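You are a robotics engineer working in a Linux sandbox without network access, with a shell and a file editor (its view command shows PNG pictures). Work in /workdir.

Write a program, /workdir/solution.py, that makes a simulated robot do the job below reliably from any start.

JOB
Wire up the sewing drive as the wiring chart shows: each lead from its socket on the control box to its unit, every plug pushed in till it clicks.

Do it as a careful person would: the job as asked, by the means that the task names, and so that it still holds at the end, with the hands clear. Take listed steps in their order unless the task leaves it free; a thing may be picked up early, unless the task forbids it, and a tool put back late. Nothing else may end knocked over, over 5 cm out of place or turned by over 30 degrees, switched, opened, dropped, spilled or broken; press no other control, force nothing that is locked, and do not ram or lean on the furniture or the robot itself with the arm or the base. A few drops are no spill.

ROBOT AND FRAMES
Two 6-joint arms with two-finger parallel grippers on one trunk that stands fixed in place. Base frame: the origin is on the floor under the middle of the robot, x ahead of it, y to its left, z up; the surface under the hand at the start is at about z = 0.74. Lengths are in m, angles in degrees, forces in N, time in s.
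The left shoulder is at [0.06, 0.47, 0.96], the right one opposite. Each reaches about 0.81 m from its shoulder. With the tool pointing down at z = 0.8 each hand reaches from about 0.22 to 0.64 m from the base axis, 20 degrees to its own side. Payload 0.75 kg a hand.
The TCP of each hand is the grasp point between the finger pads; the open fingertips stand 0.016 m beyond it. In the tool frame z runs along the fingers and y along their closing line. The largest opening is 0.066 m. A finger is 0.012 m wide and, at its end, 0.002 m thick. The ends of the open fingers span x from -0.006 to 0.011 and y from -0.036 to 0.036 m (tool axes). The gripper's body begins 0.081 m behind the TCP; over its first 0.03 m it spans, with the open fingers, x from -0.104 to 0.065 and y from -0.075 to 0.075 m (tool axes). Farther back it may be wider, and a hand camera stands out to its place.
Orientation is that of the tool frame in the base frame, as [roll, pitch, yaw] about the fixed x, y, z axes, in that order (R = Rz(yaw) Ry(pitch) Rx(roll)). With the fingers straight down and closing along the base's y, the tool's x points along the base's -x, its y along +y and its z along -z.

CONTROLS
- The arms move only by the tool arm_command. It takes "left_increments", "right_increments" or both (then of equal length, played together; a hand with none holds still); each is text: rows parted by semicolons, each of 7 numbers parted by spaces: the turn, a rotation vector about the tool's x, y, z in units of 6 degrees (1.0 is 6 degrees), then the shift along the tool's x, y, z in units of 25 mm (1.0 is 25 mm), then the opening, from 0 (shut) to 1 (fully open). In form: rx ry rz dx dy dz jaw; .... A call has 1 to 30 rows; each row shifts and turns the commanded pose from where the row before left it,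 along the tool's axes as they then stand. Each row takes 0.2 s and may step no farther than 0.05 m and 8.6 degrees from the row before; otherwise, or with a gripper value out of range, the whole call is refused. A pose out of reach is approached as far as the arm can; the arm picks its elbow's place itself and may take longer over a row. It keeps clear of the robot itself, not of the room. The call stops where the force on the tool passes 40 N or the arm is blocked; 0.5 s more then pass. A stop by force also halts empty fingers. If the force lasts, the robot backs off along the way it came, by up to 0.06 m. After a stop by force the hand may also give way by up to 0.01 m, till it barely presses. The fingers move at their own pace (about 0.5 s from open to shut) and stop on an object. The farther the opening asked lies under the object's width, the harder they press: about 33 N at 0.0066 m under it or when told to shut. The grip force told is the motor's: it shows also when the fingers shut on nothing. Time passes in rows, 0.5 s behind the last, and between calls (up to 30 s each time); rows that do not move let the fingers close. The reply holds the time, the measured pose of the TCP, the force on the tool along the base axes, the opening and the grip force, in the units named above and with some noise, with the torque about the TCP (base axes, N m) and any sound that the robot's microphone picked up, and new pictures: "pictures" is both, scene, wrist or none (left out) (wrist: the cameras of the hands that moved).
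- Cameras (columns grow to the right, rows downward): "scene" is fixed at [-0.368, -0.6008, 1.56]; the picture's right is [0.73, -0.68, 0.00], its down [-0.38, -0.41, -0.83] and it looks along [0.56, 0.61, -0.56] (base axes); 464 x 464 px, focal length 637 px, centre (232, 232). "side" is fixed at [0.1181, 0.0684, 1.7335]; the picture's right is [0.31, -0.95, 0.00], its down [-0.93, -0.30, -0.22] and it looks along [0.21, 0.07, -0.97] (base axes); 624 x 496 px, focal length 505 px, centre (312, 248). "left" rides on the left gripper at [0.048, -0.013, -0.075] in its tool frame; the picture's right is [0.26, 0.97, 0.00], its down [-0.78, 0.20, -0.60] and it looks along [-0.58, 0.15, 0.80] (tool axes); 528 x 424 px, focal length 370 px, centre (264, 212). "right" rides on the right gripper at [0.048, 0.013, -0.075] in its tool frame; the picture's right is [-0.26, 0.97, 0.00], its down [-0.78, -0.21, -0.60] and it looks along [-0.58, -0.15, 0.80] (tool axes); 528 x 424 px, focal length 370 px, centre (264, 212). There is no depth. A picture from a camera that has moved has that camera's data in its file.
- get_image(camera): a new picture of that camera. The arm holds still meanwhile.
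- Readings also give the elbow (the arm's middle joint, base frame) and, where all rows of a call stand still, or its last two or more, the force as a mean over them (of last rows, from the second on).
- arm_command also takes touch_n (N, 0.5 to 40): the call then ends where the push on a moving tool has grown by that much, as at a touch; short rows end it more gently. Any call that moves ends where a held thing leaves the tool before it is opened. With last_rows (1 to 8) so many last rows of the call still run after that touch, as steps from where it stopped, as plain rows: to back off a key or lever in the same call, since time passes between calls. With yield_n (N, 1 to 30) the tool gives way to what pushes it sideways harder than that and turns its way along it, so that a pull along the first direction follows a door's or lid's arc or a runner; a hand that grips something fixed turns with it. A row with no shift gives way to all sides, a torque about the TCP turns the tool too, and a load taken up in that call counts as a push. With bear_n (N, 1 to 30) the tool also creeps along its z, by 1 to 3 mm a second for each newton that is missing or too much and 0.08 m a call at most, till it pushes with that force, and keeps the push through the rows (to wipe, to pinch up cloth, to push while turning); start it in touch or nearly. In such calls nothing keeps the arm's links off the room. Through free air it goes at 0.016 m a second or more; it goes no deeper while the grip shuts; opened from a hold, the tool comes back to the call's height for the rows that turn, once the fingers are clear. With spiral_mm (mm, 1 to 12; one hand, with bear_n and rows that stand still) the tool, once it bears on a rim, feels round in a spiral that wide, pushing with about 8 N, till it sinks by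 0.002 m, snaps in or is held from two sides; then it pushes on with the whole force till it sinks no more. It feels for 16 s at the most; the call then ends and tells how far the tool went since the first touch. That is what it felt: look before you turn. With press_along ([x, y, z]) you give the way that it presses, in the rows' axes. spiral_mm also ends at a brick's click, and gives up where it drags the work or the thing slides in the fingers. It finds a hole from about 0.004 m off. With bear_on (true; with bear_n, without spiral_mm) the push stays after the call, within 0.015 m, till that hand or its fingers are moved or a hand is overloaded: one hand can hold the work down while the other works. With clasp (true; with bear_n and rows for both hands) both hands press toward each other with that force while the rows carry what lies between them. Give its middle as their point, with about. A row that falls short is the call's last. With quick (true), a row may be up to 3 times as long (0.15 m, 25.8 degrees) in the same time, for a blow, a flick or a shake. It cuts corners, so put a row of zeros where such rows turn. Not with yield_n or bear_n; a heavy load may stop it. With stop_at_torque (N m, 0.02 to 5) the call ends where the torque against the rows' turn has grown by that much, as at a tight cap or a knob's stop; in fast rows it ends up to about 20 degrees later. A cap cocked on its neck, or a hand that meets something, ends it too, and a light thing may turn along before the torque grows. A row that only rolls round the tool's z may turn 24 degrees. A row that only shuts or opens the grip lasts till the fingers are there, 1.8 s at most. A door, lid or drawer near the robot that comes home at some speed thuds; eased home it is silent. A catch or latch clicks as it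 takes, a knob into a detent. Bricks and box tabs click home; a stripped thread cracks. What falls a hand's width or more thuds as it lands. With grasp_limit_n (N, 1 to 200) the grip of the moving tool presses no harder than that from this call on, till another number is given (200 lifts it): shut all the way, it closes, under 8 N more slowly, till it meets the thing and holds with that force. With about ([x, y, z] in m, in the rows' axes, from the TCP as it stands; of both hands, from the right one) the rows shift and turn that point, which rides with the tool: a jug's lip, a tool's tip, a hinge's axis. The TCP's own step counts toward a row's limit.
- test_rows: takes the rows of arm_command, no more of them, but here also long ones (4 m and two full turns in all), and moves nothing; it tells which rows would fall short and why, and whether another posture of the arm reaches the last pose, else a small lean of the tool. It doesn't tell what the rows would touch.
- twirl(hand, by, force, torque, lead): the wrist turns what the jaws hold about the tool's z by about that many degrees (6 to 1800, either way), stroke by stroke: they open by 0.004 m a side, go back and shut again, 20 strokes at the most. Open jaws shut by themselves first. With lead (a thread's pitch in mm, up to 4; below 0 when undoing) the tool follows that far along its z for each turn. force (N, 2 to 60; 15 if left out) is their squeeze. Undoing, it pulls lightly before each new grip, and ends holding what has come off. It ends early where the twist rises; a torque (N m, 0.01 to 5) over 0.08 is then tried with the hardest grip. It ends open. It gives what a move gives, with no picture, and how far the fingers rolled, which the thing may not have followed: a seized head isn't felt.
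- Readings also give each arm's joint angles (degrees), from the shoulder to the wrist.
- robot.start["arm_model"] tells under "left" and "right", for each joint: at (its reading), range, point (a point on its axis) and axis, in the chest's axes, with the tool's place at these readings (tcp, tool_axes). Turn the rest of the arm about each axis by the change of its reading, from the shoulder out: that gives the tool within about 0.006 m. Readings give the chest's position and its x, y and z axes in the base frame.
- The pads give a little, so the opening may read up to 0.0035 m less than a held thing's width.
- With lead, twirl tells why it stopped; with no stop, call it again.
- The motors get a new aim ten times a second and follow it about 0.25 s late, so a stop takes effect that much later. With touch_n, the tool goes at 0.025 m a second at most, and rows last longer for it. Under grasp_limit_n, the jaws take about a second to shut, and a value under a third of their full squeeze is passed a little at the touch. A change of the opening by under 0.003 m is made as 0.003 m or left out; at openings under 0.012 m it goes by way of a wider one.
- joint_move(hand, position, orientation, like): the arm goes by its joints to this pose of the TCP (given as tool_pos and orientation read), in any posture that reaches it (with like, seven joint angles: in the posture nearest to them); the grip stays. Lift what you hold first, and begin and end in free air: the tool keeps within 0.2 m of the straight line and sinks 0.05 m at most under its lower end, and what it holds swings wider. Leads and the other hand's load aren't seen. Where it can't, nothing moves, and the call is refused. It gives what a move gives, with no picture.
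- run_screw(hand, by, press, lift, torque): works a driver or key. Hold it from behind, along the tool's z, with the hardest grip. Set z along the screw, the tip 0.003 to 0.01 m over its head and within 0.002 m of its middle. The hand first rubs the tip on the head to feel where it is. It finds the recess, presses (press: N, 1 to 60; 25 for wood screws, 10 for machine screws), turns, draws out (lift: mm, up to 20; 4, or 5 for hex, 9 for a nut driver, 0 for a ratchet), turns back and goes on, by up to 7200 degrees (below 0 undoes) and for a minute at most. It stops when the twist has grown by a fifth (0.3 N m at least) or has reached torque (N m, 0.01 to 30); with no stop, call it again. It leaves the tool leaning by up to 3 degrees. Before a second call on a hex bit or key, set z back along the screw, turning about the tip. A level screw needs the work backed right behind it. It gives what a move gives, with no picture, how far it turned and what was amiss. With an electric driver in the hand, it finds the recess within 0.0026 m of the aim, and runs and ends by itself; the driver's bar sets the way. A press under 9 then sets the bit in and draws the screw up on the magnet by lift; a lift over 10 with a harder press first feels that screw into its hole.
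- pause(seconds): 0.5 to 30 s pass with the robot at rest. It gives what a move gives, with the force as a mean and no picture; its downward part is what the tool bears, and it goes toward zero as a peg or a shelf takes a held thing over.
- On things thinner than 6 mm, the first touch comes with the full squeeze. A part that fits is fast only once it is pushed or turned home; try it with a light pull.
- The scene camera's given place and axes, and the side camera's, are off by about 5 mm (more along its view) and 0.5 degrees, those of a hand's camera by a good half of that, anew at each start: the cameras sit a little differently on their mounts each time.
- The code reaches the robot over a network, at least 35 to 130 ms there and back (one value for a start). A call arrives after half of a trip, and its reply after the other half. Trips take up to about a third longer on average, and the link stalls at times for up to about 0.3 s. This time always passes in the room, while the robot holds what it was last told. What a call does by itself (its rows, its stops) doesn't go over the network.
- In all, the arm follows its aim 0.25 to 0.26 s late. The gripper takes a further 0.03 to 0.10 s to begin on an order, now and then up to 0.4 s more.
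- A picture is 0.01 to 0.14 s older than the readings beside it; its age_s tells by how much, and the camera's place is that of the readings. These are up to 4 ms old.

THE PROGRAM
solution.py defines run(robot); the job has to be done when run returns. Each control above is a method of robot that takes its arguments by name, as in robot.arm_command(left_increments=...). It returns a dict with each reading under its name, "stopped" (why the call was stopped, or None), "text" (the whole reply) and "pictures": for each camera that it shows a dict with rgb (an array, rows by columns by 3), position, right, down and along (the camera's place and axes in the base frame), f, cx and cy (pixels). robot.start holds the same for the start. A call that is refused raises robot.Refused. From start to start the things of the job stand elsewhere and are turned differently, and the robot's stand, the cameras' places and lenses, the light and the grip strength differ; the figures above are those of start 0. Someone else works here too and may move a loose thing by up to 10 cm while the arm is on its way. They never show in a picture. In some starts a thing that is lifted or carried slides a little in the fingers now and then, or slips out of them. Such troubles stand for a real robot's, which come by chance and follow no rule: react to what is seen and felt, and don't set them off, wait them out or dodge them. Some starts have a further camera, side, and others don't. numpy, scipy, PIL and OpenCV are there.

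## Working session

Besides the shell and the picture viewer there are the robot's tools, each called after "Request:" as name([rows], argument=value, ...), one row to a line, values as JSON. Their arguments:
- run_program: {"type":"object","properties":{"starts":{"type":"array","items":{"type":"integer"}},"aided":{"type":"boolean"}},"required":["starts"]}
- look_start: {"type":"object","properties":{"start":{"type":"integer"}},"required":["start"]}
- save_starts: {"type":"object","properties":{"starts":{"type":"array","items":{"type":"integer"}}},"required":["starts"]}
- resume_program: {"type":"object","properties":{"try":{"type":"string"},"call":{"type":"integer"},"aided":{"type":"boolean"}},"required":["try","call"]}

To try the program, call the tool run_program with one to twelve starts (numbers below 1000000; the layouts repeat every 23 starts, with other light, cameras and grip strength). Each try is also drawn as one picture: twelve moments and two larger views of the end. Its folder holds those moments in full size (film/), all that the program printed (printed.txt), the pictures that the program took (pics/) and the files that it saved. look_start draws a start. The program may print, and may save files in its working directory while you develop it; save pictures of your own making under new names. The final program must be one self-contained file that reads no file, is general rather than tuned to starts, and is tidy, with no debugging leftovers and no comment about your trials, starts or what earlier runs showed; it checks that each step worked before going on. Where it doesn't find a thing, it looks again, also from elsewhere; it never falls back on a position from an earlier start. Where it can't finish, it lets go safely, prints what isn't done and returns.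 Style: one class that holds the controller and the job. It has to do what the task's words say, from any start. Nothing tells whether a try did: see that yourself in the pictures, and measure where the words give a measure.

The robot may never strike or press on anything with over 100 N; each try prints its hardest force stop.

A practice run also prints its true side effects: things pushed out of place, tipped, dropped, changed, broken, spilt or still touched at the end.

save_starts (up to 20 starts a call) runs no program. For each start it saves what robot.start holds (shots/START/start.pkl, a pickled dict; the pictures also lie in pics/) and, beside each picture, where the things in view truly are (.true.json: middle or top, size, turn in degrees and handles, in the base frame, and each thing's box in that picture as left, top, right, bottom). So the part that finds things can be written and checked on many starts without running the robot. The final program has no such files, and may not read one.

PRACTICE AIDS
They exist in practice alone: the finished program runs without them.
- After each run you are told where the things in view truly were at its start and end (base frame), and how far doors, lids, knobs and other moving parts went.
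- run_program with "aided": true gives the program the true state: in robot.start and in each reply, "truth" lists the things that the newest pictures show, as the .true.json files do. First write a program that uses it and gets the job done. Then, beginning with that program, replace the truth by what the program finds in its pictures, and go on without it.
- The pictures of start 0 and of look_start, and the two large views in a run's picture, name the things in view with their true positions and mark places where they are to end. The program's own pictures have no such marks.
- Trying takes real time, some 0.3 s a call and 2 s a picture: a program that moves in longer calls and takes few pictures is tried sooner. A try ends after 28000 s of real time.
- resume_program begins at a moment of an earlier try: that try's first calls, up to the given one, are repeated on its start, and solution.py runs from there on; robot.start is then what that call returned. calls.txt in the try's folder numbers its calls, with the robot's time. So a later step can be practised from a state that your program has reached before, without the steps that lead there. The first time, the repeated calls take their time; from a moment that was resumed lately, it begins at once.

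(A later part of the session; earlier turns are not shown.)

```bash
cd /workdir/dev; sed -n 520,900p sew.py
```

```text
        edges, normals = self.arms[view.hand].finger_edges
        return ((self.finger_outline(view)[0] - edges) * normals).sum(axis=1)

    def add_survey_view(self, view):
        """Keep a view for the calibration, with its features matched to those of the earlier ones."""
        grey = cv2.cvtColor(view.rgb, cv2.COLOR_RGB2GRAY)
        finder = cv2.SIFT_create(1200, contrastThreshold=0.015, enable_precise_upscale=True)
        keys, marks = finder.detectAndCompute(grey, self.free_pixels(view, 16))
        if len(keys) < 10:
            return
        view.keys, view.marks = np.array([key.pt for key in keys]) + 0.5, unit(np.sqrt(marks))
        for other in self.survey_views:
            likeness = view.marks @ other.marks.T
            gaps = 1 - np.sort(likeness, axis=1)[:, -2:]
            best = likeness.argmax(axis=1)
            good = (gaps[:, 1] < 0.55 * gaps[:, 0]) & (likeness.argmax(axis=0)[best] == np.arange(len(best)))
            if good.sum() >= 8:
                self.matches.append((view, other, view.keys[good], other.keys[best[good]]))
        self.survey_views.append(view)

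    def match_misfit(self, match):
        """By how many pixels each matched pair of rays misses meeting."""
        one, other, pixels, other_pixels = match
        ray, other_ray, base = self.rays(one, pixels), self.rays(other, other_pixels), other.eye - one.eye
        lever = np.sqrt((np.cross(base, ray)**2 + np.cross(base, other_ray)**2).sum(axis=1))
        return np.cross(ray, other_ray) @ base / (lever + 1e-6) * self.arms[one.hand].f

    def calibrate(self, scales):
        """Fit both arms' joint offsets and camera mounts, and the row's place, so that all survey views agree."""
        first_views = [next(view for view in self.survey_views if view.hand == hand) for hand in SIDE]
        row = self.row

        def misfit(errors):
            for arm, error in zip(self.arms.values(), errors[:24].reshape(2, 12)):
                arm.error = error * ERROR_SIZE
            self.place_row(row + errors[24:] * [0.05, 0.05, 10.0])
            for view in self.survey_views:
                self.place_camera(view)
            features = [self.match_misfit(match) for match in self.matches]
            sockets = [self.project(view, socket.place) - pixel for view, socket, pixel in self.sightings]
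            return np.concatenate(features + sockets * 12 + [self.finger_misfit(view) for view in first_views])

        errors = np.concatenate([arm.error / ERROR_SIZE for arm in self.arms.values()] + [np.zeros(3)])
        each = np.eye(len(errors))
        for scale in np.repeat(scales, 2):
            miss = misfit(errors)
            slopes = np.array([misfit(errors + step) - miss for step in 1e-3 * each]) / 1e-3
            change = np.zeros(len(errors))
            for _ in range(8):
                weighted = slopes / (scale**2 + (miss + change @ slopes)**2) / 4
                change = -np.linalg.solve(weighted @ slopes.T + each, weighted @ miss + errors)
            errors = errors + change
        miss = np.abs(misfit(errors))
        return np.median(miss) < 0.7 and (miss < 1.0).sum() > 400

    # ---- Choosing poses ----

    def vantage(self, hand, target, distance, yaw, lean, roll):
        """The reachable posture most like the wished one from which the camera sees a point between the fingers."""
        changes = options(range(-60, 61, 10), range(-24, 25, 8), range(-30, 31, 10), (0, 0.04, 0.08, 0.14)).T
        axes = attitude(*(changes[:, :3] + [yaw, lean, roll]).T)
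        eye, eye_axes = self.mount(hand)
        tcp = target - axes @ eye - (axes @ eye_axes[:, 2]) * (distance + changes[:, 3:])
        joints = self.inverse(hand, tcp, axes)
        cost = np.linalg.norm(changes / [20, 12, 20, 0.05], axis=1)
        cost[(self.joint_room(joints) < 6) | (tcp[:, 2] < TABLE + 0.05) | (tcp[:, 0] < 0.2)] = np.inf
        best = np.argsort(cost)[:200]
        if self.sightings:
            cost[best] += np.where(self.clearance(tcp[best], axes[best], gripper_points(JAW_SPAN)) < 0.015, np.inf, 0)
        best = best[cost[best].argmin()]
        return joints[best] if np.isfinite(cost[best]) else None

    def reach_cost(self, hand, tcp, axes):
        """Nothing for poses well inside an arm's range, more near its end and infinite beyond."""
        room = self.joint_room(self.inverse(hand, tcp, axes))
        return np.where(room > 1, np.maximum(1 - room / 14, 0)**2, np.inf)

    # ---- Finding the drive ----

    def find_row(self):
        """Roughly where the middle of the row of units is, from the blue foot lift."""
        for y, yaw in ((-0.16, 5), (-0.22, -15), (-0.10, 25), (-0.30, 20)):
            self.travel("right", self.inverse("right", np.array([0.30, y, 0.97]), attitude(yaw, -5)))
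            view = self.look("right")
            red, green, blue = np.moveaxis(cv2.blur(view.rgb, (3, 3)).astype(float), -1, 0)
            mask = (blue > 1.9 * red + 5) & (blue > 1.35 * green) & (green > red)
            _, _, boxes, centres = cv2.connectedComponentsWithStats(mask.astype(np.uint8))
            places = self.on_level(view, centres[1:], TABLE + 0.045)
            sizes = boxes[1:, 4] * (np.abs(places[:, 0] - 0.53) < 0.14)
            if len(sizes) and sizes.max() > 1200:
                return places[sizes.argmax()] + [-0.015, 0.162, 0.0]
        return None

    def survey(self, middle):
        """Look at the row from many sides with both hands."""
        # Place along the row towards the hand's own side, distance, yaw, lean and roll of each view.
        stations = ((0.25, 0.17, -25, 15, 5), (0.24, 0.18, 5, 18, -10), (0.22, 0.19, 35, 15, -20), (0.16, 0.17, 20, 22, -5),
                    (0.17, 0.17, -20, 18, -5), (0.10, 0.34, -35, 0, 15), (0.0, 0.36, -10, 10, -5), (0.02, 0.20, -30, 20, 10),
                    (-0.02, 0.20, 0, 25, -25), (0.04, 0.20, 35, 15, -15))
        for hand, side in SIDE.items():
            for along, distance, yaw, lean, roll in stations:
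                joints = self.vantage(hand, middle + [0, side * along, 0], distance, side * yaw, lean, side * roll)
                if joints is not None and self.travel(hand, joints):
                    self.add_survey_view(self.look(hand))
            if self.travel(hand, self.inverse(hand, np.array([0.38, 0.15 * side, 0.88]), attitude(0, 20))):
                self.measure_play(hand)
            self.park(hand)
            self.calibrate_mount(hand)
        return self.calibrate((15.0, 5.0, 2.0, 0.8))

    def socket_likeness(self, view, housing, middle, yaw, size, pitch):
        """How much each spot of an upright face looks like a socket in a view; NaN where it is hidden."""
        pattern = socket_pattern(housing, pitch, np.linalg.norm(middle - view.eye) / self.arms[view.hand].f)
        half = len(pattern) // 2
        size = np.add(size, 2 * half * pitch)
        face, free = (self.face_on(view, image, middle, yaw, size, pitch) for image in (view.grey, view.free))
        if free.any():
            face[free == 0] = np.median(face[free > 0])
        seen = cv2.blur(free.astype(np.float32), pattern.shape)[half:-half, half:-half] > 0.8
        return np.where(seen, cv2.matchTemplate(face, pattern, cv2.TM_CCOEFF_NORMED), np.nan)

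    def place_row(self, row):
        """Put the sockets where they are for this place (x, y) and heading of the row."""
        self.row = row
        for socket in self.sockets.values():
            socket.place = np.r_[row[:2], SOCKET_Z] + socket.along * heading_vector(row[2] + 90)

    def find_sockets(self, middle):
        """Find the row by the views' joint vote for its eight sockets, and calibrate on them."""
        depths, half = middle[0] + np.arange(-0.06, 0.061, 0.002), 400
        votes = {}
        for housing in {socket.housing for socket in self.sockets.values()}:
            planes = []
            for x in depths:
                maps = np.array([self.socket_likeness(view, housing, np.array([x, middle[1], SOCKET_Z]), 0,
                                                      (0.002 * half + 1e-6, 0.02), 0.001) for view in self.survey_views])
                planes.append((np.nansum(np.maximum(maps, 0)**2, axis=0) / (np.isfinite(maps).sum(axis=0) + 1)).max(axis=0))
            votes[housing] = maximum_filter(np.array(planes), 3)
        yaws = np.arange(-12.0, 12.1, 0.25)
        score = np.array([sum(np.roll(votes[socket.housing], np.round(socket.along * heading_vector(yaw + 90)[:2] * [-500, 1000]).astype(int), (0, 1))
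                              for socket in self.sockets.values()) for yaw in yaws])
        if score.max() < 3.0:
            return False
        yaw, depth, column = np.unravel_index(score.argmax(), score.shape)
        self.place_row(np.array([depths[depth], middle[1] - 0.001 * (column - half), yaws[yaw]]))
        for reach, scales in ((0.008, (8.0, 3.0, 1.0)), (0.003, (0.8, 0.4))):
            self.sightings = [(view, socket, pixel) for view in self.survey_views for socket in self.sockets.values()
                              if (pixel := self.sight_socket(view, socket, reach)) is not None]
            if len(self.sightings) < 20 or not self.calibrate(scales):
                return False
        return True

    def sight_socket(self, view, socket, reach):
        """The pixel at which a view shows a socket, if it shows it near where it is believed to be."""
        pitch, yaw = 0.00025, self.row[2]
        if unit(socket.place - view.eye) @ heading_vector(yaw) < 0.45:
            return None
        likeness = np.nan_to_num(self.socket_likeness(view, socket.housing, socket.place, yaw, (2 * reach,) * 2, pitch))
        if likeness.max() < 0.55 or likeness[len(likeness) // 2, len(likeness) // 2] == 0:
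            return None
        right, down = (peak_of(likeness) - len(likeness) // 2) * pitch
        return self.project(view, socket.place + right * heading_vector(yaw - 90) - down * UP)

    # ---- Finding the plugs ----

    def look_at_leads(self, hand):
        """A view with how strongly each pixel shows each lead's colour, and how bright it is."""
        view = self.look(hand)
        self.add_tints(view)
        return view

    def add_tints(self, view):
        rgb = view.rgb / self.arms[view.hand].white
        chroma = rgb @ np.exp(2j * np.pi / 3 * np.arange(3))
        view.bright, view.tints, view.shares = rgb.max(axis=2), {}, {}
        for colour, (hue, saturation) in HUES.items():
            own = chroma * np.exp(-1j * np.radians(hue))
            view.tints[colour] = (np.maximum(own.real - 2 * np.abs(own.imag), 0) / saturation).astype(np.float32)
            view.shares[colour] = np.clip(1.5 * view.tints[colour] / (view.bright + 0.05) - 0.15, 0, 1)

    def seated_plug(self, colour, socket):
        inward = heading_vector(self.row[2])
        return SimpleNamespace(colour=colour, centre=socket.place - (PIN_TIP - PIN_LENGTH) * inward, axis=inward)

    def loose_plugs(self, view):
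        """The plugs that a view shows on the table."""
        cells = MAP_CORNER + np.dstack([*np.indices(MAP_SHAPE), np.zeros(MAP_SHAPE)]) * 0.001
        pixels = self.project(view, cells)
        seen = sample(view.free, pixels) * ((cells[..., :2] - self.row[:2]) @ heading_vector(self.row[2])[:2] < 0.03) > 0
        dark = np.clip((0.62 - sample(view.bright, pixels)) / 0.25, 0, 1) * seen
        plugs = []
        for colour, names in WIRING.items():
            share = view.shares[colour].copy()
            for name in names:
                if self.sockets[name].wired:
                    fill_hull(share, self.project(view, plug_points(self.seated_plug(colour, self.sockets[name]), BODY)), 0)
            plugs += self.match_plugs(colour, sample(share, pixels) * seen, dark)
        return [plug for plug in plugs if self.fit_plug(plug, [view], UP, PLUG_Z, 0.001)]

    @staticmethod
    def match_plugs(colour, share, dark):
        """Spots of a top view with a coloured body of a plug's size and a dark relief behind it."""
        thick = np.argwhere(cv2.blur(share, (11, 11))[::2, ::2] > 0.62) * 2
        if not len(thick):
            return []
        yaws = np.arange(0.0, 360.0, 10.0)
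        spots = MAP_CORNER + np.c_[thick, np.zeros(len(thick))][:900] * 0.001

        def mean_over(image, along, across):
            along, across = options(along, across)[..., None, None] * 0.001
            points = spots[:, None, None] + along * heading_vector(yaws) + across * heading_vector(yaws + 90)
            return sample(image, map_pixels(points).reshape(len(spots), -1, 2)).reshape(points.shape[:3]).mean(axis=1)

        score = (mean_over(share, range(-10, 16, 6), (-5, 0, 5)) - 0.6 * mean_over(share, range(-10, 16, 6), (-11, 11))
                 - 0.4 * mean_over(share, (-19, 22), (-5, 0, 5)) + 0.5 * mean_over(dark * (1 - share), (-23, -20, -17), (-1.5, 1.5)))
        plugs = []
        while score.max() > 0.85:
            spot, yaw = np.unravel_index(score.argmax(), score.shape)
            plugs.append(SimpleNamespace(colour=colour, centre=spots[spot], axis=heading_vector(yaws[yaw]), score=score.max()))
            score[np.linalg.norm(spots - spots[spot], axis=1) < 0.014] = 0
        return plugs

    def outline(self, view, plug, shape, count):
        """Points of a part of a plug that lie evenly along its outline in a view, and the outward normals there."""
        corners = plug_points(plug, shape)
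        pixels = self.project(view, corners)
        ring = cv2.convexHull(pixels.astype(np.float32), returnPoints=False)[:, 0]
        ring = np.r_[ring, ring[0]]
        sides = np.diff(pixels[ring], axis=0)
        run = np.r_[0, np.cumsum(np.linalg.norm(sides, axis=1))]
        share, side = np.modf(np.interp(np.linspace(0, run[-1], count, endpoint=False), run, np.arange(len(run))))
        side = side.astype(int)
        points = corners[ring[side]] + share[:, None] * np.diff(corners[ring], axis=0)[side]
        return points, unit(sides[side, ::-1] * [1, -1])

    def plug_edges(self, view, plug, reach):
        """The plug's outline points in open sight, their normals, the edges found near them and which are clear."""
        reach = max(2, round(reach * self.arms[view.hand].f / np.linalg.norm(plug.centre - view.eye)))
        parts = [(BODY, view.tints[plug.colour], 70), (RELIEF, -view.bright, 30)]
        if (view.eye - plug.centre) @ plug.axis < RELIEF[1][0]:
            parts.reverse()
        free, found = view.free.copy(), []
        for shape, inside, count in parts:
            points, normals = self.outline(view, plug, shape, count)
            pixels = self.project(view, points)
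            edges, strength = find_edges(inside, pixels, normals, reach)
            open_sight = sample(free, pixels[None])[0] > 0
            found.append([values[open_sight] for values in (points, normals, edges, strength > 0.06)])
            fill_hull(free, pixels + normals, 0)
        return [np.concatenate(values) for values in zip(*found)]

    def fit_plug(self, plug, views, normal, level, slack):
        """Fit a plug, known to lie about in a given plane, to its outlines in the views; false if it doesn't match them."""
        for reach in (0.005, 0.003, 0.002, 0.001, 0.001):
            found = [self.plug_edges(view, plug, reach) for view in views]
            sizes = [np.linalg.norm(plug.centre - view.eye) / self.arms[view.hand].f for view in views]

            def misses(change):
                moved = turn(change[3:])
                return [((self.project(view, plug.centre + change[:3] + (points - plug.centre) @ moved.T) - edges) * normals).sum(axis=1)
                        for view, (points, normals, edges, _) in zip(views, found)]

            def misfit(change):
                plane = ((plug.centre + change[:3]) @ normal - level) / slack, turn(change[3:]) @ plug.axis @ normal * 0.025 / slack
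                pixels = [(scale / 2 * np.sign(miss) * np.sqrt(np.log1p((miss / scale)**2)))[clear] for miss, (*_, clear), size
                          in zip(misses(change), found, sizes) for scale in [max(0.7, 0.3 * reach / size)]]
                return np.concatenate([*pixels, plane, change / [0.005, 0.005, 0.005, 0.2, 0.2, 0.2]])

            change = least_squares(misfit, np.zeros(6), x_scale=[0.001] * 3 + [0.04] * 3, max_nfev=8).x
            plug.match = min(((np.abs(miss) < max(1.0, 0.0006 / size)) & clear).sum() / max(len(miss), 45)
                             for miss, (*_, clear), size in zip(misses(change), found, sizes))
            plug.centre, plug.axis = plug.centre + change[:3], turn(change[3:]) @ plug.axis
        return plug.match > 0.5

    def scan_table(self, thorough):
        """Look over the table with both hands for the loose plugs and the cords."""
        # Where each view is aimed (x, and y towards the hand's own side), and its yaw and lean.
        stations = [(0.46, 0.27, 0, -8), (0.46, 0.07, 0, -8)]
        if thorough:
            stations += [(0.30, 0.02, -25, -25), (0.44, 0.16, 25, -20), (0.32, 0.22, 0, -25), (0.42, 0.36, -15, -20)]
        self.views, self.plugs = [], []
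        for hand, side in SIDE.items():
            for x, y, yaw, lean in stations:
                target = np.array([x + self.row[0] - 0.5, side * y + 0.6 * self.row[1], TABLE])
                joints = self.vantage(hand, target, 0.40, side * yaw, lean, 0)
                if joints is not None and self.travel(hand, joints):
                    self.views.append(self.look_at_leads(hand))
            self.park(hand)
        for plug in sorted((plug for view in self.views for plug in self.loose_plugs(view)), key=lambda plug: -plug.score - plug.match):
            alike = [other for other in self.plugs if other.colour == plug.colour]
            if len(alike) < len(self.open_sockets(plug.colour)) and all(np.linalg.norm(other.centre - plug.centre) > 0.014 for other in alike):
                self.plugs.append(plug)

    def clutter(self, plug, middle, extent, cell, votes):
        """Points round a place at which the views agree on cords or plugs other than this plug, and how many views do at least."""
        x, y = (np.arange(-half, half, cell) for half in extent)
        points = np.stack(np.meshgrid(TABLE + np.arange(0.002, 0.06, 0.004), middle[0] + x, middle[1] + y, indexing="ij"), axis=-1)
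        points = points[..., [1, 2, 0]].reshape(len(points), -1, 3)
        solid, count = np.ones(points.shape[:2], bool), np.zeros(points.shape[:2], int)
        for view in self.views:
            foreign = np.max([share for colour, share in view.shares.items() if colour != plug.colour], axis=0) > 0.4
            tinted = cv2.dilate((foreign | (view.shares[plug.colour] > 0.4)).astype(np.uint8), np.ones((3, 3), np.uint8))
            telling = view.free.copy()
            fill_hull(telling, self.project(view, plug_points(plug, ((-0.05, 0.009), (-0.025, 0.005), (0.02, 0.0095), (-0.015, 0.0095)))), 0)
            pixels = self.project(view, points)
            seen = sample(telling | (view.free & foreign), pixels) > 0
            solid &= ~seen | (sample(tinted, pixels) > 0)
            count += seen
        return points[solid & (count >= votes) & ((points[..., :2] - self.row[:2]) @ heading_vector(self.row[2])[:2] < 0)]

    def open_sockets(self, colour):
        return [self.sockets[name] for name in WIRING[colour] if not self.sockets[name].wired]

    # ---- Planning ----

    @staticmethod
    def hand_for(socket):
        """The nearer hand, which can push harder."""
        return "left" if socket.place[1] > 0 else "right"

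    def tightness(self, tcp, axes, width, wish):
        """Nothing for poses that keep the wished gap to the drive, more for tighter ones and infinite where they would touch."""
        gap = self.clearance(tcp, axes, gripper_points(width))
        return np.where(gap > 0.0025, (np.maximum(wish - gap, 0) / 0.003)**2, np.inf)

    def insertion_pose(self, hand, held, socket):
        """The best tool axes for pushing a held plug into a socket, and their cost."""
        roll = np.arange(-36.0, 37.0, 3.0)
        axes = holding(held.axis, self.row[2], roll)
        tcp = self.seated_plug(None, socket).centre - axes @ held.centre
        cost = sum(self.reach_cost(hand, tcp - back * heading_vector(self.row[2]), axes) for back in (0.0, 0.04))
        cost += 0.5 * (roll / 30)**2 + self.tightness(tcp, axes, RELEASE_WIDTH, 0.006)
        return axes[cost.argmin()], cost.min()

    def grasp_options(self, hand, plug, socket):
        """Ways to take a plug, as arrays, with what speaks against each apart from the things round it."""
        if socket:
            leans = (18, 21, 24, 27, 30)
            flip, lean, roll, along, width = options([0], leans, range(-16, 17, 4), np.arange(-6, 6, 2) / 1000, (0.021, 0.028))
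            later = [self.insertion_pose(hand, SimpleNamespace(centre=np.array([0.004, 0, 0.011]), axis=attitude(0, angle)[0]), socket)[1]
                     for angle in leans]
            cost = np.interp(lean, leans, np.minimum(later, 99)) + 0.2 * ((lean - 22) / 8)**2 + 0.3 * (along / 0.006)**2
            lean = lean + np.degrees(np.arcsin(plug.axis[2]))
        else:
            flip, lean, roll, along, width = options((0, 180), range(-20, 41, 10), range(-24, 25, 8),
                                                     (-0.04, -0.031, -0.019, -0.008, -0.004, 0.001, 0.006, 0.011), (0.021, 0.028))
            cost = flip / 200 + 0.2 * ((lean - 10) / 20)**2 + np.where(along < BODY[0][0], 1.0 - 20 * along, 0.3 * (along / 0.012)**2)
        yaw = heading_of(plug.axis) + flip
        axes = attitude(yaw, lean, roll)
        # The cord sinks to the table behind the plug, and what is gripped goes as deep between the tips as the table lets it.
        goal = plug.centre + along[:, None] * plug.axis - 0.12 * np.maximum(RELIEF[0][0] - along, 0)[:, None] * UP
        rear, front, _, outer = finger_faces(width, 0.0)
        drop = np.abs(axes[:, 2, 0]) * (rear - front) / 2 + np.abs(axes[:, 2, 1]) * outer
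        depth = np.minimum((goal[:, 2] - TABLE - 0.0007 - drop) / -axes[:, 2, 2], 0.007)
        point = [(rear + front) / 2, 0.0, TIP_Z] - depth[:, None] * UP
        tcp = goal - turned(axes, point)
        cost += sum(self.reach_cost(hand, tcp - back * axes[..., 2], axes) for back in (0.0, HOVER))
        cost += (np.maximum(0.005 - depth, 0) / (0.002 if socket else 0.004))**2 + 0.2 * (roll / 16)**2 + 0.15 * (width < 0.025)
        cost += 0.2 * self.setbacks[plug.colour] * self.dice.random(len(cost))
        cost[depth < 0.0015] = np.inf
        return SimpleNamespace(cost=cost, tcp=tcp, axes=axes, point=point, along=along, width=width, yaw=yaw, lean=lean, roll=roll)

    def best_grasp(self, hand, plug, socket=None):
        """The best way to take a plug and draw it from under cords, for a socket or else just to move it; None if there is none."""
        ways, points = self.grasp_options(hand, plug, socket), plug.clutter
        fit = np.flatnonzero(ways.cost < 8)
        ways.cost[fit] += intrusion(points, ways.tcp[fit], ways.axes[fit], ways.width[fit])
        fit = np.array([index for along in np.unique(ways.along) for these in [fit[ways.along[fit] == along]]
                        for index in these[np.argsort(ways.cost[these])[:12]]], int)
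        if not len(fit):
            return None
        tcp, axes, on_body = ways.tcp[fit], ways.axes[fit], ways.along[fit] > BODY[0][0]
        base = ways.cost[fit] + np.max([self.tightness(tcp - back * axes[..., 2], axes, width, 0.008)
                                        for back, width in ((0, GRIP_WIDTH), (0, 0.028), (0.025, 0.032), (HOVER, 0.032))], axis=0)
        ahead, away = unit(plug.axis * [1, 1, 0]), -heading_vector(self.row[2])
        draws = [length * ahead for length in (0.0, -0.02, -0.04, 0.02, 0.04, -0.065)] + [0.03 * away, 0.065 * away, 0.04 * (away - ahead)]
        costs = []
        for draw in draws:
            along, across, above = ((points - plug.centre - draw) @ np.array([ahead, np.cross(UP, ahead), UP]).T).T
            cover = ((along > -0.04) & (along < 0.028) & (np.abs(across) < 0.014) & (above > 0.003)).sum() / 40
            cost = base + min(cover, 2.5) + 6 * np.linalg.norm(draw) + np.where(on_body | (np.linalg.norm(draw) > 0.05), 0, np.inf)
```

```bash
cd /workdir/dev; sed -n 900,1249p sew.py; cat harness.py sumry.py tr.py show.py
```

```text
            cost = base + min(cover, 2.5) + 6 * np.linalg.norm(draw) + np.where(on_body | (np.linalg.norm(draw) > 0.05), 0, np.inf)
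            if draw.any():
                tip = plug.centre + draw + PIN_TIP * plug.axis
                blocked = self.clearance(tip[None], np.eye(3)[None], np.zeros((1, 3)))[0] < 0.004 or tip[0] < 0.25
                cost += sum(0.25 * intrusion(points, tcp + share * draw, axes, np.full(len(fit), GRIP_WIDTH)) for share in (0.3, 0.65, 1.0))
                cost += np.maximum(*(self.tightness(tcp + share * draw, axes, GRIP_WIDTH, 0.005) for share in (0.5, 1.0)))
                cost += np.maximum(self.reach_cost(hand, tcp + draw, axes) - 0.5, 0) + 99 * blocked
            costs.append(cost)
        draw, best = np.unravel_index(np.argmin(costs), np.shape(costs))
        if np.min(costs) > (3.0 if socket else 25.0):
            return None
        grasp = SimpleNamespace(hand=hand, draw=draws[draw], **{name: values[fit[best]] for name, values in vars(ways).items()})
        grasp.cost = np.min(costs)
        return grasp

    def other_end(self, plug):
        """Where the cord leaves the lead's other plug, if that is known."""
        ends = [self.seated_plug(plug.colour, self.sockets[name]) for name in WIRING[plug.colour] if self.sockets[name].wired]
        ends += [other for other in self.plugs if other.colour == plug.colour and other is not plug]
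        return cord_end(ends[0]) if ends else None

    def best_spot(self, hand, plug, socket):
        """Where to lay the held plug, clear of the cords, so that the socket's hand can take it well."""
        held = self.arms[hand].held
        x, y, yaw, roll = options(np.arange(0.27, self.row[0] - 0.08, 0.02), self.row[1] + np.arange(-0.26, 0.27, 0.02),
                                  (0, 20, -20, 40, -40, 65, -65, 100, -100, 140, -140, 180), (-16, 0, 16))
        # A plug that hangs askew in the fingers is put down askew.
        lean = np.clip(np.arcsin(held.axis[2]), -0.4, 0.6)
        axes = holding(np.cos(lean) * unit(held.axis * [1, 1, 0]) + np.sin(lean) * UP, yaw, roll)
        spots = np.c_[x, y, np.full(len(x), PLUG_Z)]
        tcp = spots - axes @ held.centre
        outline = np.vstack([finger_corners(RELEASE_WIDTH, 0.0).reshape(-1, 3), plug_points(held, RELIEF + BODY + ((PIN_TIP, 0.0025),))])
        tcp[:, 2] = TABLE + 0.0007 - (axes[:, 2] @ outline.T).min(axis=1)
        cost = self.reach_cost(hand, tcp, axes) + self.reach_cost(hand, tcp + HOVER * UP, axes) + 0.3 * (roll / 16)**2
        taker = self.hand_for(socket)
        cost += sum(np.minimum(self.reach_cost(taker, spots + [0, -SIDE[taker] * rolled, 0.012], attitude(yaw, 22)), 1.5) for rolled in (0.0, 0.025, 0.05))
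        clutter = self.clutter(plug, np.array([0.36, self.row[1]]), (0.15, 0.31), 0.003, 1)
        gaps = cKDTree(np.vstack([clutter[:, :2], [9, 9]])).query(spots[:, :2] + 0.005 * heading_vector(yaw)[:, :2])[0]
        cost += (np.maximum(0.035 - gaps, 0) / 0.022)**2 + 0.3 * (yaw / 50)**2 + 0.1 * self.setbacks[plug.colour] * self.dice.random(len(x))
        cost += np.linalg.norm(spots - plug.centre, axis=1) + 2 * np.linalg.norm(spots - socket.place, axis=1)
        anchor = self.other_end(plug)
        if anchor is not None:
            span = spots + RELIEF[0][0] * heading_vector(yaw) - anchor
            fixed = len(self.open_sockets(plug.colour)) == 1
            cost += (np.maximum(np.linalg.norm(span, axis=1) - CORD_REACH + 0.05, 0) / (0.025 if fixed else 0.1))**2
            # The plug stays on its own side of its mate, and points away from it rather than at it.
            side = np.sign(2 * socket.along - sum(self.sockets[name].along for name in WIRING[plug.colour]))
            cost += (np.maximum(0.09 - side * span[:, 1], 0) / 0.05)**2 - 0.3 * (unit(span) * heading_vector(yaw)).sum(axis=1)
        best = cost.argmin()
        return tcp[best], axes[best]

    def pairs_of(self, colour):
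        """A lead's loose plugs, each with the socket on its side, so that the cord won't cross itself."""
        plugs = sorted((plug for plug in self.plugs if plug.colour == colour), key=lambda plug: cord_end(plug)[1])
        sockets = sorted(self.open_sockets(colour), key=lambda socket: socket.along)
        if len(plugs) == 1:
            sockets.sort(key=lambda socket: np.linalg.norm(socket.place - plugs[0].centre))
        return list(zip(plugs, sockets))

    def burial(self, colour, other):
        """How much it would hinder another lead if this one's cord were to lie across it."""
        right, left = sorted(self.sockets[name].place[1] for name in WIRING[colour])
        pairs = self.pairs_of(other)
        covered = sum(right - 0.03 < plug.centre[1] < left + 0.03 for plug, _ in pairs)
        return covered * (0.3 + 3 * max((abs(plug.centre[1] - socket.place[1]) for plug, socket in pairs), default=0))

    def next_step(self):
        """The loose plug to take next and its socket: a begun lead first, and never a plug that has to pass its mate."""
        steps = []
        for colour in WIRING:
            pairs = self.pairs_of(colour)
            cost = sum(self.burial(colour, other) - self.burial(other, colour) for other in WIRING)
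            cost += 2 * self.setbacks[colour] - 8 * (colour in self.begun) + 5 * (len(self.open_sockets(colour)) - len(pairs))
            choices = []
            for place, (plug, socket) in enumerate(pairs):
                plug.clutter = self.clutter(plug, plug.centre, (0.09, 0.09), 0.0025, 2)
                grasp = self.best_grasp(self.hand_for(socket), plug, socket)
                room = (socket.place[1] - pairs[1 - place][0].centre[1]) * (1 if place else -1) if len(pairs) == 2 else 1.0
                choices.append(((grasp.cost if grasp else 3.0) + (max(0.17 - room, 0) / 0.04)**2, plug, socket))
            steps += [(cost + 0.3 * own_cost, plug, socket) for own_cost, plug, socket in sorted(choices, key=lambda choice: choice[0])[:1]]
        return min(steps, key=lambda step: step[0])[1:] if steps else None

    # ---- Handling a plug ----

    def close_views(self, hand, target, yaw):
        """Views of a point from close above, from several sides."""
        for swing, lean, roll in ((0, -25, 15), (0, 0, -15), (30, -25, -25), (-30, -5, 25)):
            joints = self.vantage(hand, target, 0.21, yaw + swing, lean, roll)
            if joints is not None and self.travel(hand, joints):
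                yield self.look_at_leads(hand)

    def find_again(self, view, plug, within):
        """Renew a plug's place from a view; false if the view doesn't show it nearby."""
        alike = [seen for seen in self.loose_plugs(view) if seen.colour == plug.colour]
        seen = min(alike, key=lambda seen: np.linalg.norm(seen.centre - plug.centre), default=None)
        if seen is None or np.linalg.norm(seen.centre - plug.centre) > within:
            return False
        plug.centre, plug.axis = seen.centre, seen.axis
        return True

    def inspect(self, hand, plug, yaw):
        """Look closely at a plug, and from a second side if anything lies near it; false if it is gone."""
        found = False
        for count, view in enumerate(self.close_views(hand, plug.centre, yaw)):
            self.views.append(view)
            found = found or self.find_again(view, plug, 0.012)
            plug.clutter = self.clutter(plug, plug.centre, (0.09, 0.09), 0.0025, 2)
            if found and (count or not (np.linalg.norm((plug.clutter - plug.centre)[:, :2], axis=1) < 0.035).any()):
                break
        return found

    def grip(self, plug, grasp):
        """Come down along the fingers over a plug, have a last look at it, and shut them on it."""
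        hand, arm, axes = grasp.hand, self.arms[grasp.hand], grasp.axes
        self.set_jaw(hand, grasp.width + 0.004)
        if not (self.travel(hand, self.inverse(hand, grasp.tcp - HOVER * axes[:, 2], axes)) and self.move(hand, grasp.tcp - 0.026 * axes[:, 2], axes)):
            return False
        view, seen = self.look_at_leads(hand), SimpleNamespace(**vars(plug))
        if self.fit_plug(seen, [view], UP, plug.centre[2], 0.001) or self.find_again(view, seen, 0.015):
            swing = turn(UP * np.radians((heading_of(seen.axis) - heading_of(plug.axis) + 90) % 180 - 90))
        elif grasp.along < BODY[0][0]:
            seen, swing = plug, np.eye(3)
        else:
            return False
        goal, axes = seen.centre + swing @ (grasp.tcp + axes @ grasp.point - plug.centre), swing @ axes
        plug.centre, plug.axis, arm.jaw = seen.centre, seen.axis, grasp.width / JAW_SPAN
        if not self.move(hand, goal - 0.019 * axes[:, 2] - axes @ grasp.point, axes):
            return False
        for back in (0.013, 0.005, 0.0, 0.0, 0.0):
            if not self.steer(hand, grasp.point, goal - back * axes[:, 2]) or self.strain(hand) > 0.014:
                break
            if np.linalg.norm(self.place_of(hand, grasp.point) - goal) < 0.0018:
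                break
        if self.place_of(hand, grasp.point)[2] > goal[2] + 0.003:
            self.relax(hand)
            return False
        tcp, axes = self.pose(hand)
        width = self.set_jaw(hand, 0.0)
        if not (0.0115 < width < 0.016 if grasp.along > BODY[0][0] else 0.001 < width < 0.016):
            return False
        arm.held = SimpleNamespace(colour=plug.colour, centre=(plug.centre - tcp) @ axes, axis=plug.axis @ axes)
        return True

    def pick(self, plug, grasp):
        """Take a plug, draw it from under any cords and, if it is held by its body, lift it and see how it lies in the fingers."""
        hand, fingers = grasp.hand, grasp.axes[:, 2]
        if not self.grip(plug, grasp) or grasp.draw.any() and not self.shift(hand, -0.002 * fingers, grasp.draw):
            return False
        return grasp.along < BODY[0][0] or self.shift(hand, -0.065 * fingers) and self.see_held(hand) is not None

    def see_held(self, hand):
        """Measure how the held plug lies in the fingers; gives the view, or None if it isn't there."""
        held = self.arms[hand].held
        view = self.look_at_leads(hand)
        for slid in (0.0, -0.006, 0.006):
            plug = SimpleNamespace(colour=held.colour, centre=view.tcp + view.tool @ (held.centre * [1, 0, 1] + slid * held.axis),
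                                   axis=view.tool @ held.axis)
            if self.fit_plug(plug, [view], view.tool[:, 1], view.tcp @ view.tool[:, 1], 0.0015):
                held.centre, held.axis, held.match = (plug.centre - view.tcp) @ view.tool, plug.axis @ view.tool, plug.match
                fill_hull(view.free, self.project(view, plug_points(plug, ((-0.026, 0.008), (0.018, 0.008)))), 0)
                return view
        return None

    def let_go(self, hand):
        """Open the fingers a little, draw them off upwards and open them fully."""
        self.arms[hand].held = None
        self.set_jaw(hand, RELEASE_WIDTH)
        fingers = self.pose(hand)[1][:, 2]
        self.shift(hand, -0.045 * fingers, 0.025 * UP - [0.01, 0, 0])
        self.set_jaw(hand, JAW_SPAN)

    def lay_down(self, hand, plug, socket):
        """Carry the held plug to a free spot, or as far as its cord lets it go, and lower it onto the table."""
        tcp, axes = self.best_spot(hand, plug, socket)
        if not self.travel(hand, self.inverse(hand, tcp + HOVER * UP, axes)):
            here, axes = self.pose(hand)
            tcp = np.r_[min(here[0], self.row[0] - 0.07), here[1], tcp[2] + 0.004]
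        if self.move(hand, tcp + 0.012 * UP, axes):
            for height in (0.005, 0.0):
                self.steer(hand, np.zeros(3), tcp + height * UP)

    def line_up(self, hand, socket):
        """Bring the held plug square in front of a socket; gives the hole's place as this hand sees it from there."""
        held, inward = self.arms[hand].held, heading_vector(self.row[2])
        for _ in range(3):
            axes, cost = self.insertion_pose(hand, held, socket)
            front = socket.place - 0.026 * inward - axes @ (held.centre + PIN_TIP * held.axis)
            if cost > 8 or not (self.travel(hand, self.inverse(hand, front - 0.018 * inward + 0.022 * UP, axes))
                                and self.move(hand, front - 0.012 * inward, axes) and self.move(hand, front, axes, 0.006)):
                return None
            view = self.see_held(hand)
            if view is None:
                return None
            if view.tool @ held.axis @ inward > np.cos(np.radians(2.5)):
                break
        pixel = self.sight_socket(view, socket, 0.003)
        if pixel is None:
            return socket.place
        ray = self.rays(view, pixel)
        return view.eye + ray * ((socket.place - view.eye) @ inward) / (ray @ inward)

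    def pin_tip(self, hand):
        held = self.arms[hand].held
        return held.centre + PIN_TIP * held.axis

    def enter(self, hand, socket, hole):
        """Lead the pin into the hole by the large joints alone, with the wrist set so that the plug arrives square."""
        inward, tip = heading_vector(self.row[2]), self.pin_tip(hand)
        axes = self.insertion_pose(hand, self.arms[hand].held, socket)[0]
        joints = self.inverse(hand, hole + 0.003 * inward - axes @ tip, axes)
        joints[:3] -= np.linalg.solve(self.jacobian(hand, tip)[:, :3], 0.018 * inward)
        if not self.move(hand, *self.forward(hand, joints), 0.004):
            return False
        for depth in (-0.011, -0.007, -0.004, -0.001, 0.0015, 0.0035):
            if not self.steer(hand, tip, hole + depth * inward):
                return False
            if depth > -0.002 and depth - (self.place_of(hand, tip) - hole) @ inward > 0.0012:
                break
        return True

    def push_home(self, hand, hole, axes):
        """Push straight, harder and harder and with a little wiggle against the friction, till the plug clicks."""
        arm, inward, tip, clicks = self.arms[hand], heading_vector(self.row[2]), self.pin_tip(hand), self.clicks
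        for step in range(30):
            miss = self.place_of(hand, tip) - hole
            depth = miss @ inward
            if self.clicks > clicks or np.linalg.norm(miss - depth * inward) > 0.005 or depth > 0.016:
                break
            if np.linalg.norm(self.now[hand + "_contact_force"]) > 35 or step > 12 and depth < 0.0025:
                break
            wiggle = np.radians(2.5 * (-1)**(step // 2) * inward + 1.3 * (-1)**((step + 1) // 2) * UP) * (step > 6)
            facing = turn(wiggle) @ axes
            on_line = self.inverse(hand, hole + depth * inward - facing @ tip, facing)
            push = (1.0 if step > 6 else 2.0) * inward
            aim = arm.aim + on_line - self.joints(hand) + push @ self.jacobian(hand, tip) / STIFFNESS
            waist = self.read_joints(hand)[0]
            aim[0] = np.clip(aim[0], waist - WAIST_LAG, waist + WAIST_LAG)
            if not self.send(hand, [aim]):
                break
        self.relax(hand)
        return self.clicks > clicks

    def depth_in(self, socket, tip):
        """How deep a pin's tip is in a socket; nothing if it is beside the hole."""
        miss = (tip - socket.place) @ turn(UP * np.radians(self.row[2]))
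        return miss[0] if np.linalg.norm(miss[1:]) < 0.003 else 0.0

    def insert(self, hand, socket):
        """Push the held plug into a socket, looking at it anew after each push that doesn't bring it home."""
        inward = heading_vector(self.row[2])
        for _ in range(4):
            tip = self.place_of(hand, self.pin_tip(hand))
            if self.depth_in(socket, tip) > 0.0025:
                hole = tip - self.depth_in(socket, tip) * inward
                axes, cost = self.insertion_pose(hand, self.arms[hand].held, socket)
                if cost > 8 or not self.move(hand, tip - axes @ self.pin_tip(hand), axes):
                    break
            else:
                hole = self.line_up(hand, socket)
                if hole is None or not self.enter(hand, socket, hole):
                    break
                axes = self.pose(hand)[1]
            socket.wired = self.push_home(hand, hole, axes)
            if socket.wired or self.see_held(hand) is None:
                break
            depth = self.depth_in(socket, self.place_of(hand, self.pin_tip(hand)))
            socket.wired = depth > PIN_LENGTH - 0.001
            if socket.wired:
                break
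            if depth <= 0.0025:
                self.shift(hand, -0.03 * inward)
        return socket.wired

    def check(self, socket):
        """See whether a socket has its plug fully in; gives the plug if that is only part of the way in."""
        colour = next(colour for colour, names in WIRING.items() if socket.name in names)
        for view in self.close_views(self.hand_for(socket), socket.place - 0.02 * heading_vector(self.row[2]), self.row[2]):
            plug = self.seated_plug(colour, socket)
            if self.fit_plug(plug, [view], UP, SOCKET_Z, 0.0005):
                depth = self.depth_in(socket, plug.centre + PIN_TIP * plug.axis)
                socket.wired &= bool(depth > PIN_LENGTH - 0.003)
                return None if socket.wired else plug
            if self.sight_socket(view, socket, 0.002) is not None:
                socket.wired = False
                break
        return None

    def secure(self, socket):
        """Check a socket, and push its plug on if that stands out."""
        hand = self.hand_for(socket)
        plug = self.check(socket)
        if not plug:
            return
        plug.clutter = np.zeros((0, 3))
        grasp = self.best_grasp(hand, plug, socket)
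        if grasp:
            if self.grip(plug, grasp) and self.see_held(hand) is not None:
                self.insert(hand, socket)
            self.release(hand, plug, socket)

    def release(self, hand, plug, socket):
        """Leave a plug in its socket, or else lay it on the table."""
        held = self.arms[hand].held and self.now[hand + "_width"] > 0.003
        if held and not socket.wired and self.pose(hand)[0][2] > TABLE + 0.03:
            if self.depth_in(socket, self.place_of(hand, self.pin_tip(hand))) > 0:
                self.shift(hand, -0.03 * heading_vector(self.row[2]))
                self.see_held(hand)
            self.lay_down(hand, plug, socket)
        self.let_go(hand)

    def work_on(self, plug, socket):
        """Push a plug into its socket, or else move it to where that can be done; false on a setback."""
        hand, done = self.hand_for(socket), False
        eager = self.setbacks[plug.colour] % 3 != 2
        grasps = [eager and self.best_grasp(hand, plug, socket)]
        if not grasps[0]:
            grasps = [grasp for mover in SIDE if (grasp := self.best_grasp(mover, plug))]
        first = min(grasps, key=lambda grasp: grasp.cost - (grasp.hand == hand), default=None)
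        mover = first.hand if first else "left" if plug.centre[1] > 0 else "right"
        if self.inspect(mover, plug, first.yaw if first else 0):
            direct = eager and mover == hand and self.best_grasp(hand, plug, socket)
            grasp = direct or self.best_grasp(mover, plug)
            if grasp:
                picked = self.pick(plug, grasp)
                done = picked and (not direct or self.insert(hand, socket))
                self.release(mover, plug, socket)
                if picked and not done:
                    self.secure(socket)
        self.park(mover)
        return done or socket.wired

    def final_check(self):
        for hand in SIDE:
            for socket in sorted(self.sockets.values(), key=lambda socket: socket.along):
                if self.hand_for(socket) == hand:
                    self.secure(socket)
            self.park(hand)
        return all(socket.wired for socket in self.sockets.values())

    def wire_up(self):
        thorough = False
        for _ in range(22):
            if all(socket.wired for socket in self.sockets.values()) and self.final_check():
                return
            self.scan_table(thorough)
            step = self.next_step()
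            thorough = not step
            if step:
                self.begun.add(step[0].colour)
                self.setbacks[step[0].colour] += not self.work_on(*step)
import gzip,pickle,time,numpy as np,sys
from types import SimpleNamespace as NS
import sew
from sew import *
np.set_printoptions(suppress=True,linewidth=200,precision=4)
class Count:
    def __init__(s,r): s.r=r; s.n=0; s.start=r.start; s.Refused=r.Refused
    def __getattr__(s,k):
        f=getattr(s.r,k)
        def g(**a): s.n+=1; return f(**a)
        return g
class Dev(Job):
    def checkpoint(s,name):
        d={k:v for k,v in vars(s).items() if k not in('robot','logf','shots','trace','survey_views','matches','sightings')}
        d['views']=[]
        pickle.dump((s.start0,d),gzip.open(name+'.pkl','wb',1)); s.log('checkpoint',name,'call',s.robot.n)
    @staticmethod
    def restore(robot,run,name):
        st,d=pickle.load(gzip.open(f'/workdir/runs/{run}/{name}.pkl','rb')); s=Dev.__new__(Dev); vars(s).update(d)
        s.robot=Count(robot); s.logf=open('log.txt','w'); s.shots=[]; s.trace=[]; s.survey_views=[]; s.sightings=[1]; return s
    def __init__(s,robot):
        s.live=hasattr(robot,'arm_command'); s.logf=open('log.txt','w') if s.live else sys.stdout; s.shots=[]; s.trace=[]
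        s.start0=robot.start; super().__init__(Count(robot) if s.live else robot)
    def log(s,*a): print(f"[{s.now['t']:.0f}]",*a,file=s.logf,flush=True)
    def extra(s): return [l for l in s.now['text'].split('\n') if not l.startswith(('left_','right_','chest','t:','stops so','head pan')) and 'joints allow' not in l]
    def send(s,h,aims):
        ok=super().send(h,aims); k=None
        n=s.now; s.trace.append(NS(h=h,t=n['t'],aim=np.array(aims[-1]),n=len(aims),ok=ok,q=s.read_joints(h),F=np.array(n[h+'_contact_force']),T=np.array(n[h+'_wrist_torque']),k=k))
        if s.extra() not in([],['heard: snap']): s.log('  !',h,s.extra())
        return ok
    def look(s,h):
        v=super().look(h); v.n=len(s.shots); v.t=s.now['t']; v.truth=s.now.get('truth'); v.error=s.arms[h].error.copy()
        v.others={k:(s.read_joints(k),s.now[k+'_width']) for k in SIDE}; s.shots.append(v); return v
    def truth(s,col,near):
        T=[t for t in s.now.get('truth') or [] if t['name']==col+' plug']
        T=sorted(T,key=lambda t:np.linalg.norm(t['centre']-near))[:1]
        return [(t['centre'],t['yaw']+90,t['tilt']) for t in T]
    def scan_table(s,th=False):
        s.k=getattr(s,'k',0)+1; s.checkpoint(f's{s.k}')
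        super().scan_table(th); s.log('scan',th,'pic',len(s.shots),[(p.colour[0],*(p.centre[:2]*1e3).astype(int).tolist(),int(heading_of(p.axis))) for p in s.plugs])
    def work_on(s,p,k):
        s.log('WORK',p.colour,p.centre.round(3),'->',k.name,k.place.round(3)); r=super().work_on(p,k); s.log('RESULT',r,'wired' if k.wired else 'moved' if r else 'SETBACK'); return r
    def inspect(s,h,p,y):
        n=len(s.shots); r=super().inspect(h,p,y)
        if not r or len(s.shots)>n+2: s.log(' inspect',r,'pics',n,len(s.shots)-1)
        return r
    def grip(s,p,g):
        c=p.centre.copy(); n=len(s.shots); r=super().grip(p,g)
        s.log(' grip',r,g.hand,'cost %.2f lean %.0f roll %.0f along %.0f w %.0f depth %.1f draw %s'%(g.cost,g.lean,g.roll,g.along*1e3,g.width*1e3,(TIP_Z-g.point[2])*1e3,(g.draw[:2]*1e3).round()),'pic',n,'w',s.now[g.hand+'_width'],'moved',((p.centre-c)*1e3).round(1),'z %.1f tilt %.1f'%(p.centre[2]*1e3-740,np.degrees(p.axis[2])),'miss',((s.place_of(g.hand,g.point)-p.centre-g.along*p.axis)*1e3).round(1)); return r
    def lead(s,h,p):
        r=super().lead(h,p)
        if not r: s.log(' ! SNAG',h,["snag"],s.pose(h)[0].round(3))
        return r
    def check(s,k):
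        n=len(s.shots); s.last=None; r=super().check(k); s.log(' check',k.name,k.wired,'half' if r else '','depth',s.last,'pics',n,len(s.shots)-1); return r
    def depth_in(s,k,tip):
        s.last=((tip-k.place)*1e3).round(1); return super().depth_in(k,tip)
    def see_held(s,h):
        v=super().see_held(h); H=s.arms[h].held
        if v is None: s.log(' held LOST pic',len(s.shots)-1,s.now[h+'_width'])
        else:
            a=v.tool@H.axis; c=v.tcp+v.tool@H.centre
            s.log(' held',(H.centre*1e3).round(1),'lean %.1f yaw %.1f m %.2f'%(np.degrees(np.arcsin(H.axis[2])),np.degrees(H.axis[1]),H.match),'world',c.round(4),'%.1f %.1f'%(heading_of(a),90+np.degrees(a[2])),s.truth(H.colour,c),'pic',v.n)
        return v
    def line_up(s,h,k):
        r=super().line_up(h,k); s.log(' hole',None if r is None else 'UNSEEN' if r is k.place else ((r-k.place)*1e3).round(1),'roll %.0f'%np.degrees(np.arcsin(s.pose(h)[1][2,1]))); return r
    def push_home(s,h,hole,axes):
        n=len(s.trace); r=super().push_home(h,hole,axes); H=s.arms[h].held; tip=H.centre+PIN_TIP*H.axis; R=turn(UP*np.radians(s.row[2])); o=[]
        for t in s.trace[n-5:]:
            p,a=s.forward(h,t.q+s.arms[h].error[:6]); o.append('%.1f,%.1f,%.1f'%tuple((p+a@tip-hole)@R*1e3))
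        t=s.trace[-2]; s.log(' push',r,'steps',len(s.trace)-n-1,'Fmax %.0f'%max(np.linalg.norm(t.F) for t in s.trace[n-1:]),'waist %.1f'%np.degrees(t.aim-t.q)[0],s.truth(H.colour,hole),'|',' '.join(o)); return r
    def lay_down(s,h,p,k):
        super().lay_down(h,p,k); H=s.arms[h].held; s.log(' laid at',s.place_of(h,H.centre).round(3),'%.0f'%heading_of(s.pose(h)[1]@H.axis))
    def save(s):
        pickle.dump(s.trace,open('trace.pkl','wb'))
        V=[NS(**{k:x for k,x in vars(v).items() if k not in('grey','free','keys','marks','tints','bright','shares')}) for v in s.shots]
        pickle.dump((s.start0,V,{h:s.arms[h].error for h in SIDE}|dict(row=s.row,white={h:s.arms[h].white for h in SIDE})),open('views.pkl','wb'))
def replay(run,cal=True):
    st,V,err=pickle.load(open(f'/workdir/runs/{run}/views.pkl','rb')); j=Dev(NS(start=st))
    if cal:
        for h in SIDE: j.arms[h].error=err[h]
        if 'row' in err:
            j.place_row(err['row']); j.sightings=[1]
            for h in SIDE: j.arms[h].white=err['white'][h]
    for v in V: j.place_camera(v); v.grey=v.rgb.mean(axis=2,dtype=np.float32); v.free=j.free_pixels(v)
    return j,V
import sys,glob,re
for d in sorted(sum([glob.glob(f'/workdir/runs/{a}*') for a in sys.argv[1:]],[])):
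    try: L=open(d+'/log.txt').read().split('\n')
    except: continue
    o=[]; ck=[]
    for l in L:
        w=l.split()
        if len(w)<2: continue
        if w[1]=='WORK': o.append('\n  '+w[0]+w[2][0]+'>'+l.split('-> ')[1][:2].strip()+':')
        elif w[1]=='grip': o.append(w[3][0]+('' if w[2]=='True' else 'GRIPFAIL(pic%s)'%w[w.index('pic')+1]))
        elif w[1]=='push': o.append(('+' if w[2]=='True' else 'NO')+w[4]+'/'+w[6])
        elif w[1]=='laid': o.append('laid')
        elif w[1]=='inspect': o.append('insp'+w[2][0]+w[-1])
        elif w[1]=='!': o.append('!'+l[l.index("['")+2:][:75])
        elif 'LOST' in l: o.append('LOST'+w[4])
        elif w[1]=='hole' and w[2]=='None': o.append('NOLINE')
        elif w[1]=='RESULT' and w[3]=='SETBACK': o.append('SETBACK')
        elif w[1]=='scan' and (w[2]=='True' or w[5]=='[]'): o.append('SCAN'+w[2][0]+str(l.count('(')))
        elif w[1]=='check': m=re.search(r'depth \[ *(\S+)',l); ck.append((m[1] if m else '?')+('' if 'True' in l else 'X')+('' if w[-1]==w[-2] else '*'))
    print(d.split('/')[-1],L[-2].split()[0],' '.join(o).replace('\n  ','| '),'\n   checks',' '.join(ck))
from harness import *
run,t0,t1=sys.argv[1],float(sys.argv[2]),float(sys.argv[3])
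j,V=replay(run); T=pickle.load(open(f'/workdir/runs/{run}/trace.pkl','rb'))
for t in T:
    if t0<t.t<t1:
        p,a=j.forward(t.h,t.q+j.arms[t.h].error[:6]); pa,_=j.forward(t.h,t.aim+j.arms[t.h].error[:6])
        print('%.1f'%t.t,t.h[0],t.n,t.ok,p.round(3),'aim',pa.round(3),'q',np.degrees(t.q).round(0),'aq',np.degrees(t.aim).round(0),t.F,'gap %.3f'%j.clearance(p[None],a[None],gripper_points(.014))[0])
from harness import *; from mont import *
j,V=replay(sys.argv[1]); idx=eval(sys.argv[2]) if len(sys.argv)>2 else range(len(V))
cols=int(sys.argv[3]) if len(sys.argv)>3 else 3
ims=[]
for i in idx:
    im=V[i].rgb.copy(); cv2.putText(im,f'{i} t{V[i].t:.0f}',(5,20),0,.6,(255,255,0),2); ims.append(im)
mont(ims,cols,'/workdir/v/a.png',float(sys.argv[4]) if len(sys.argv)>4 else 1)
```

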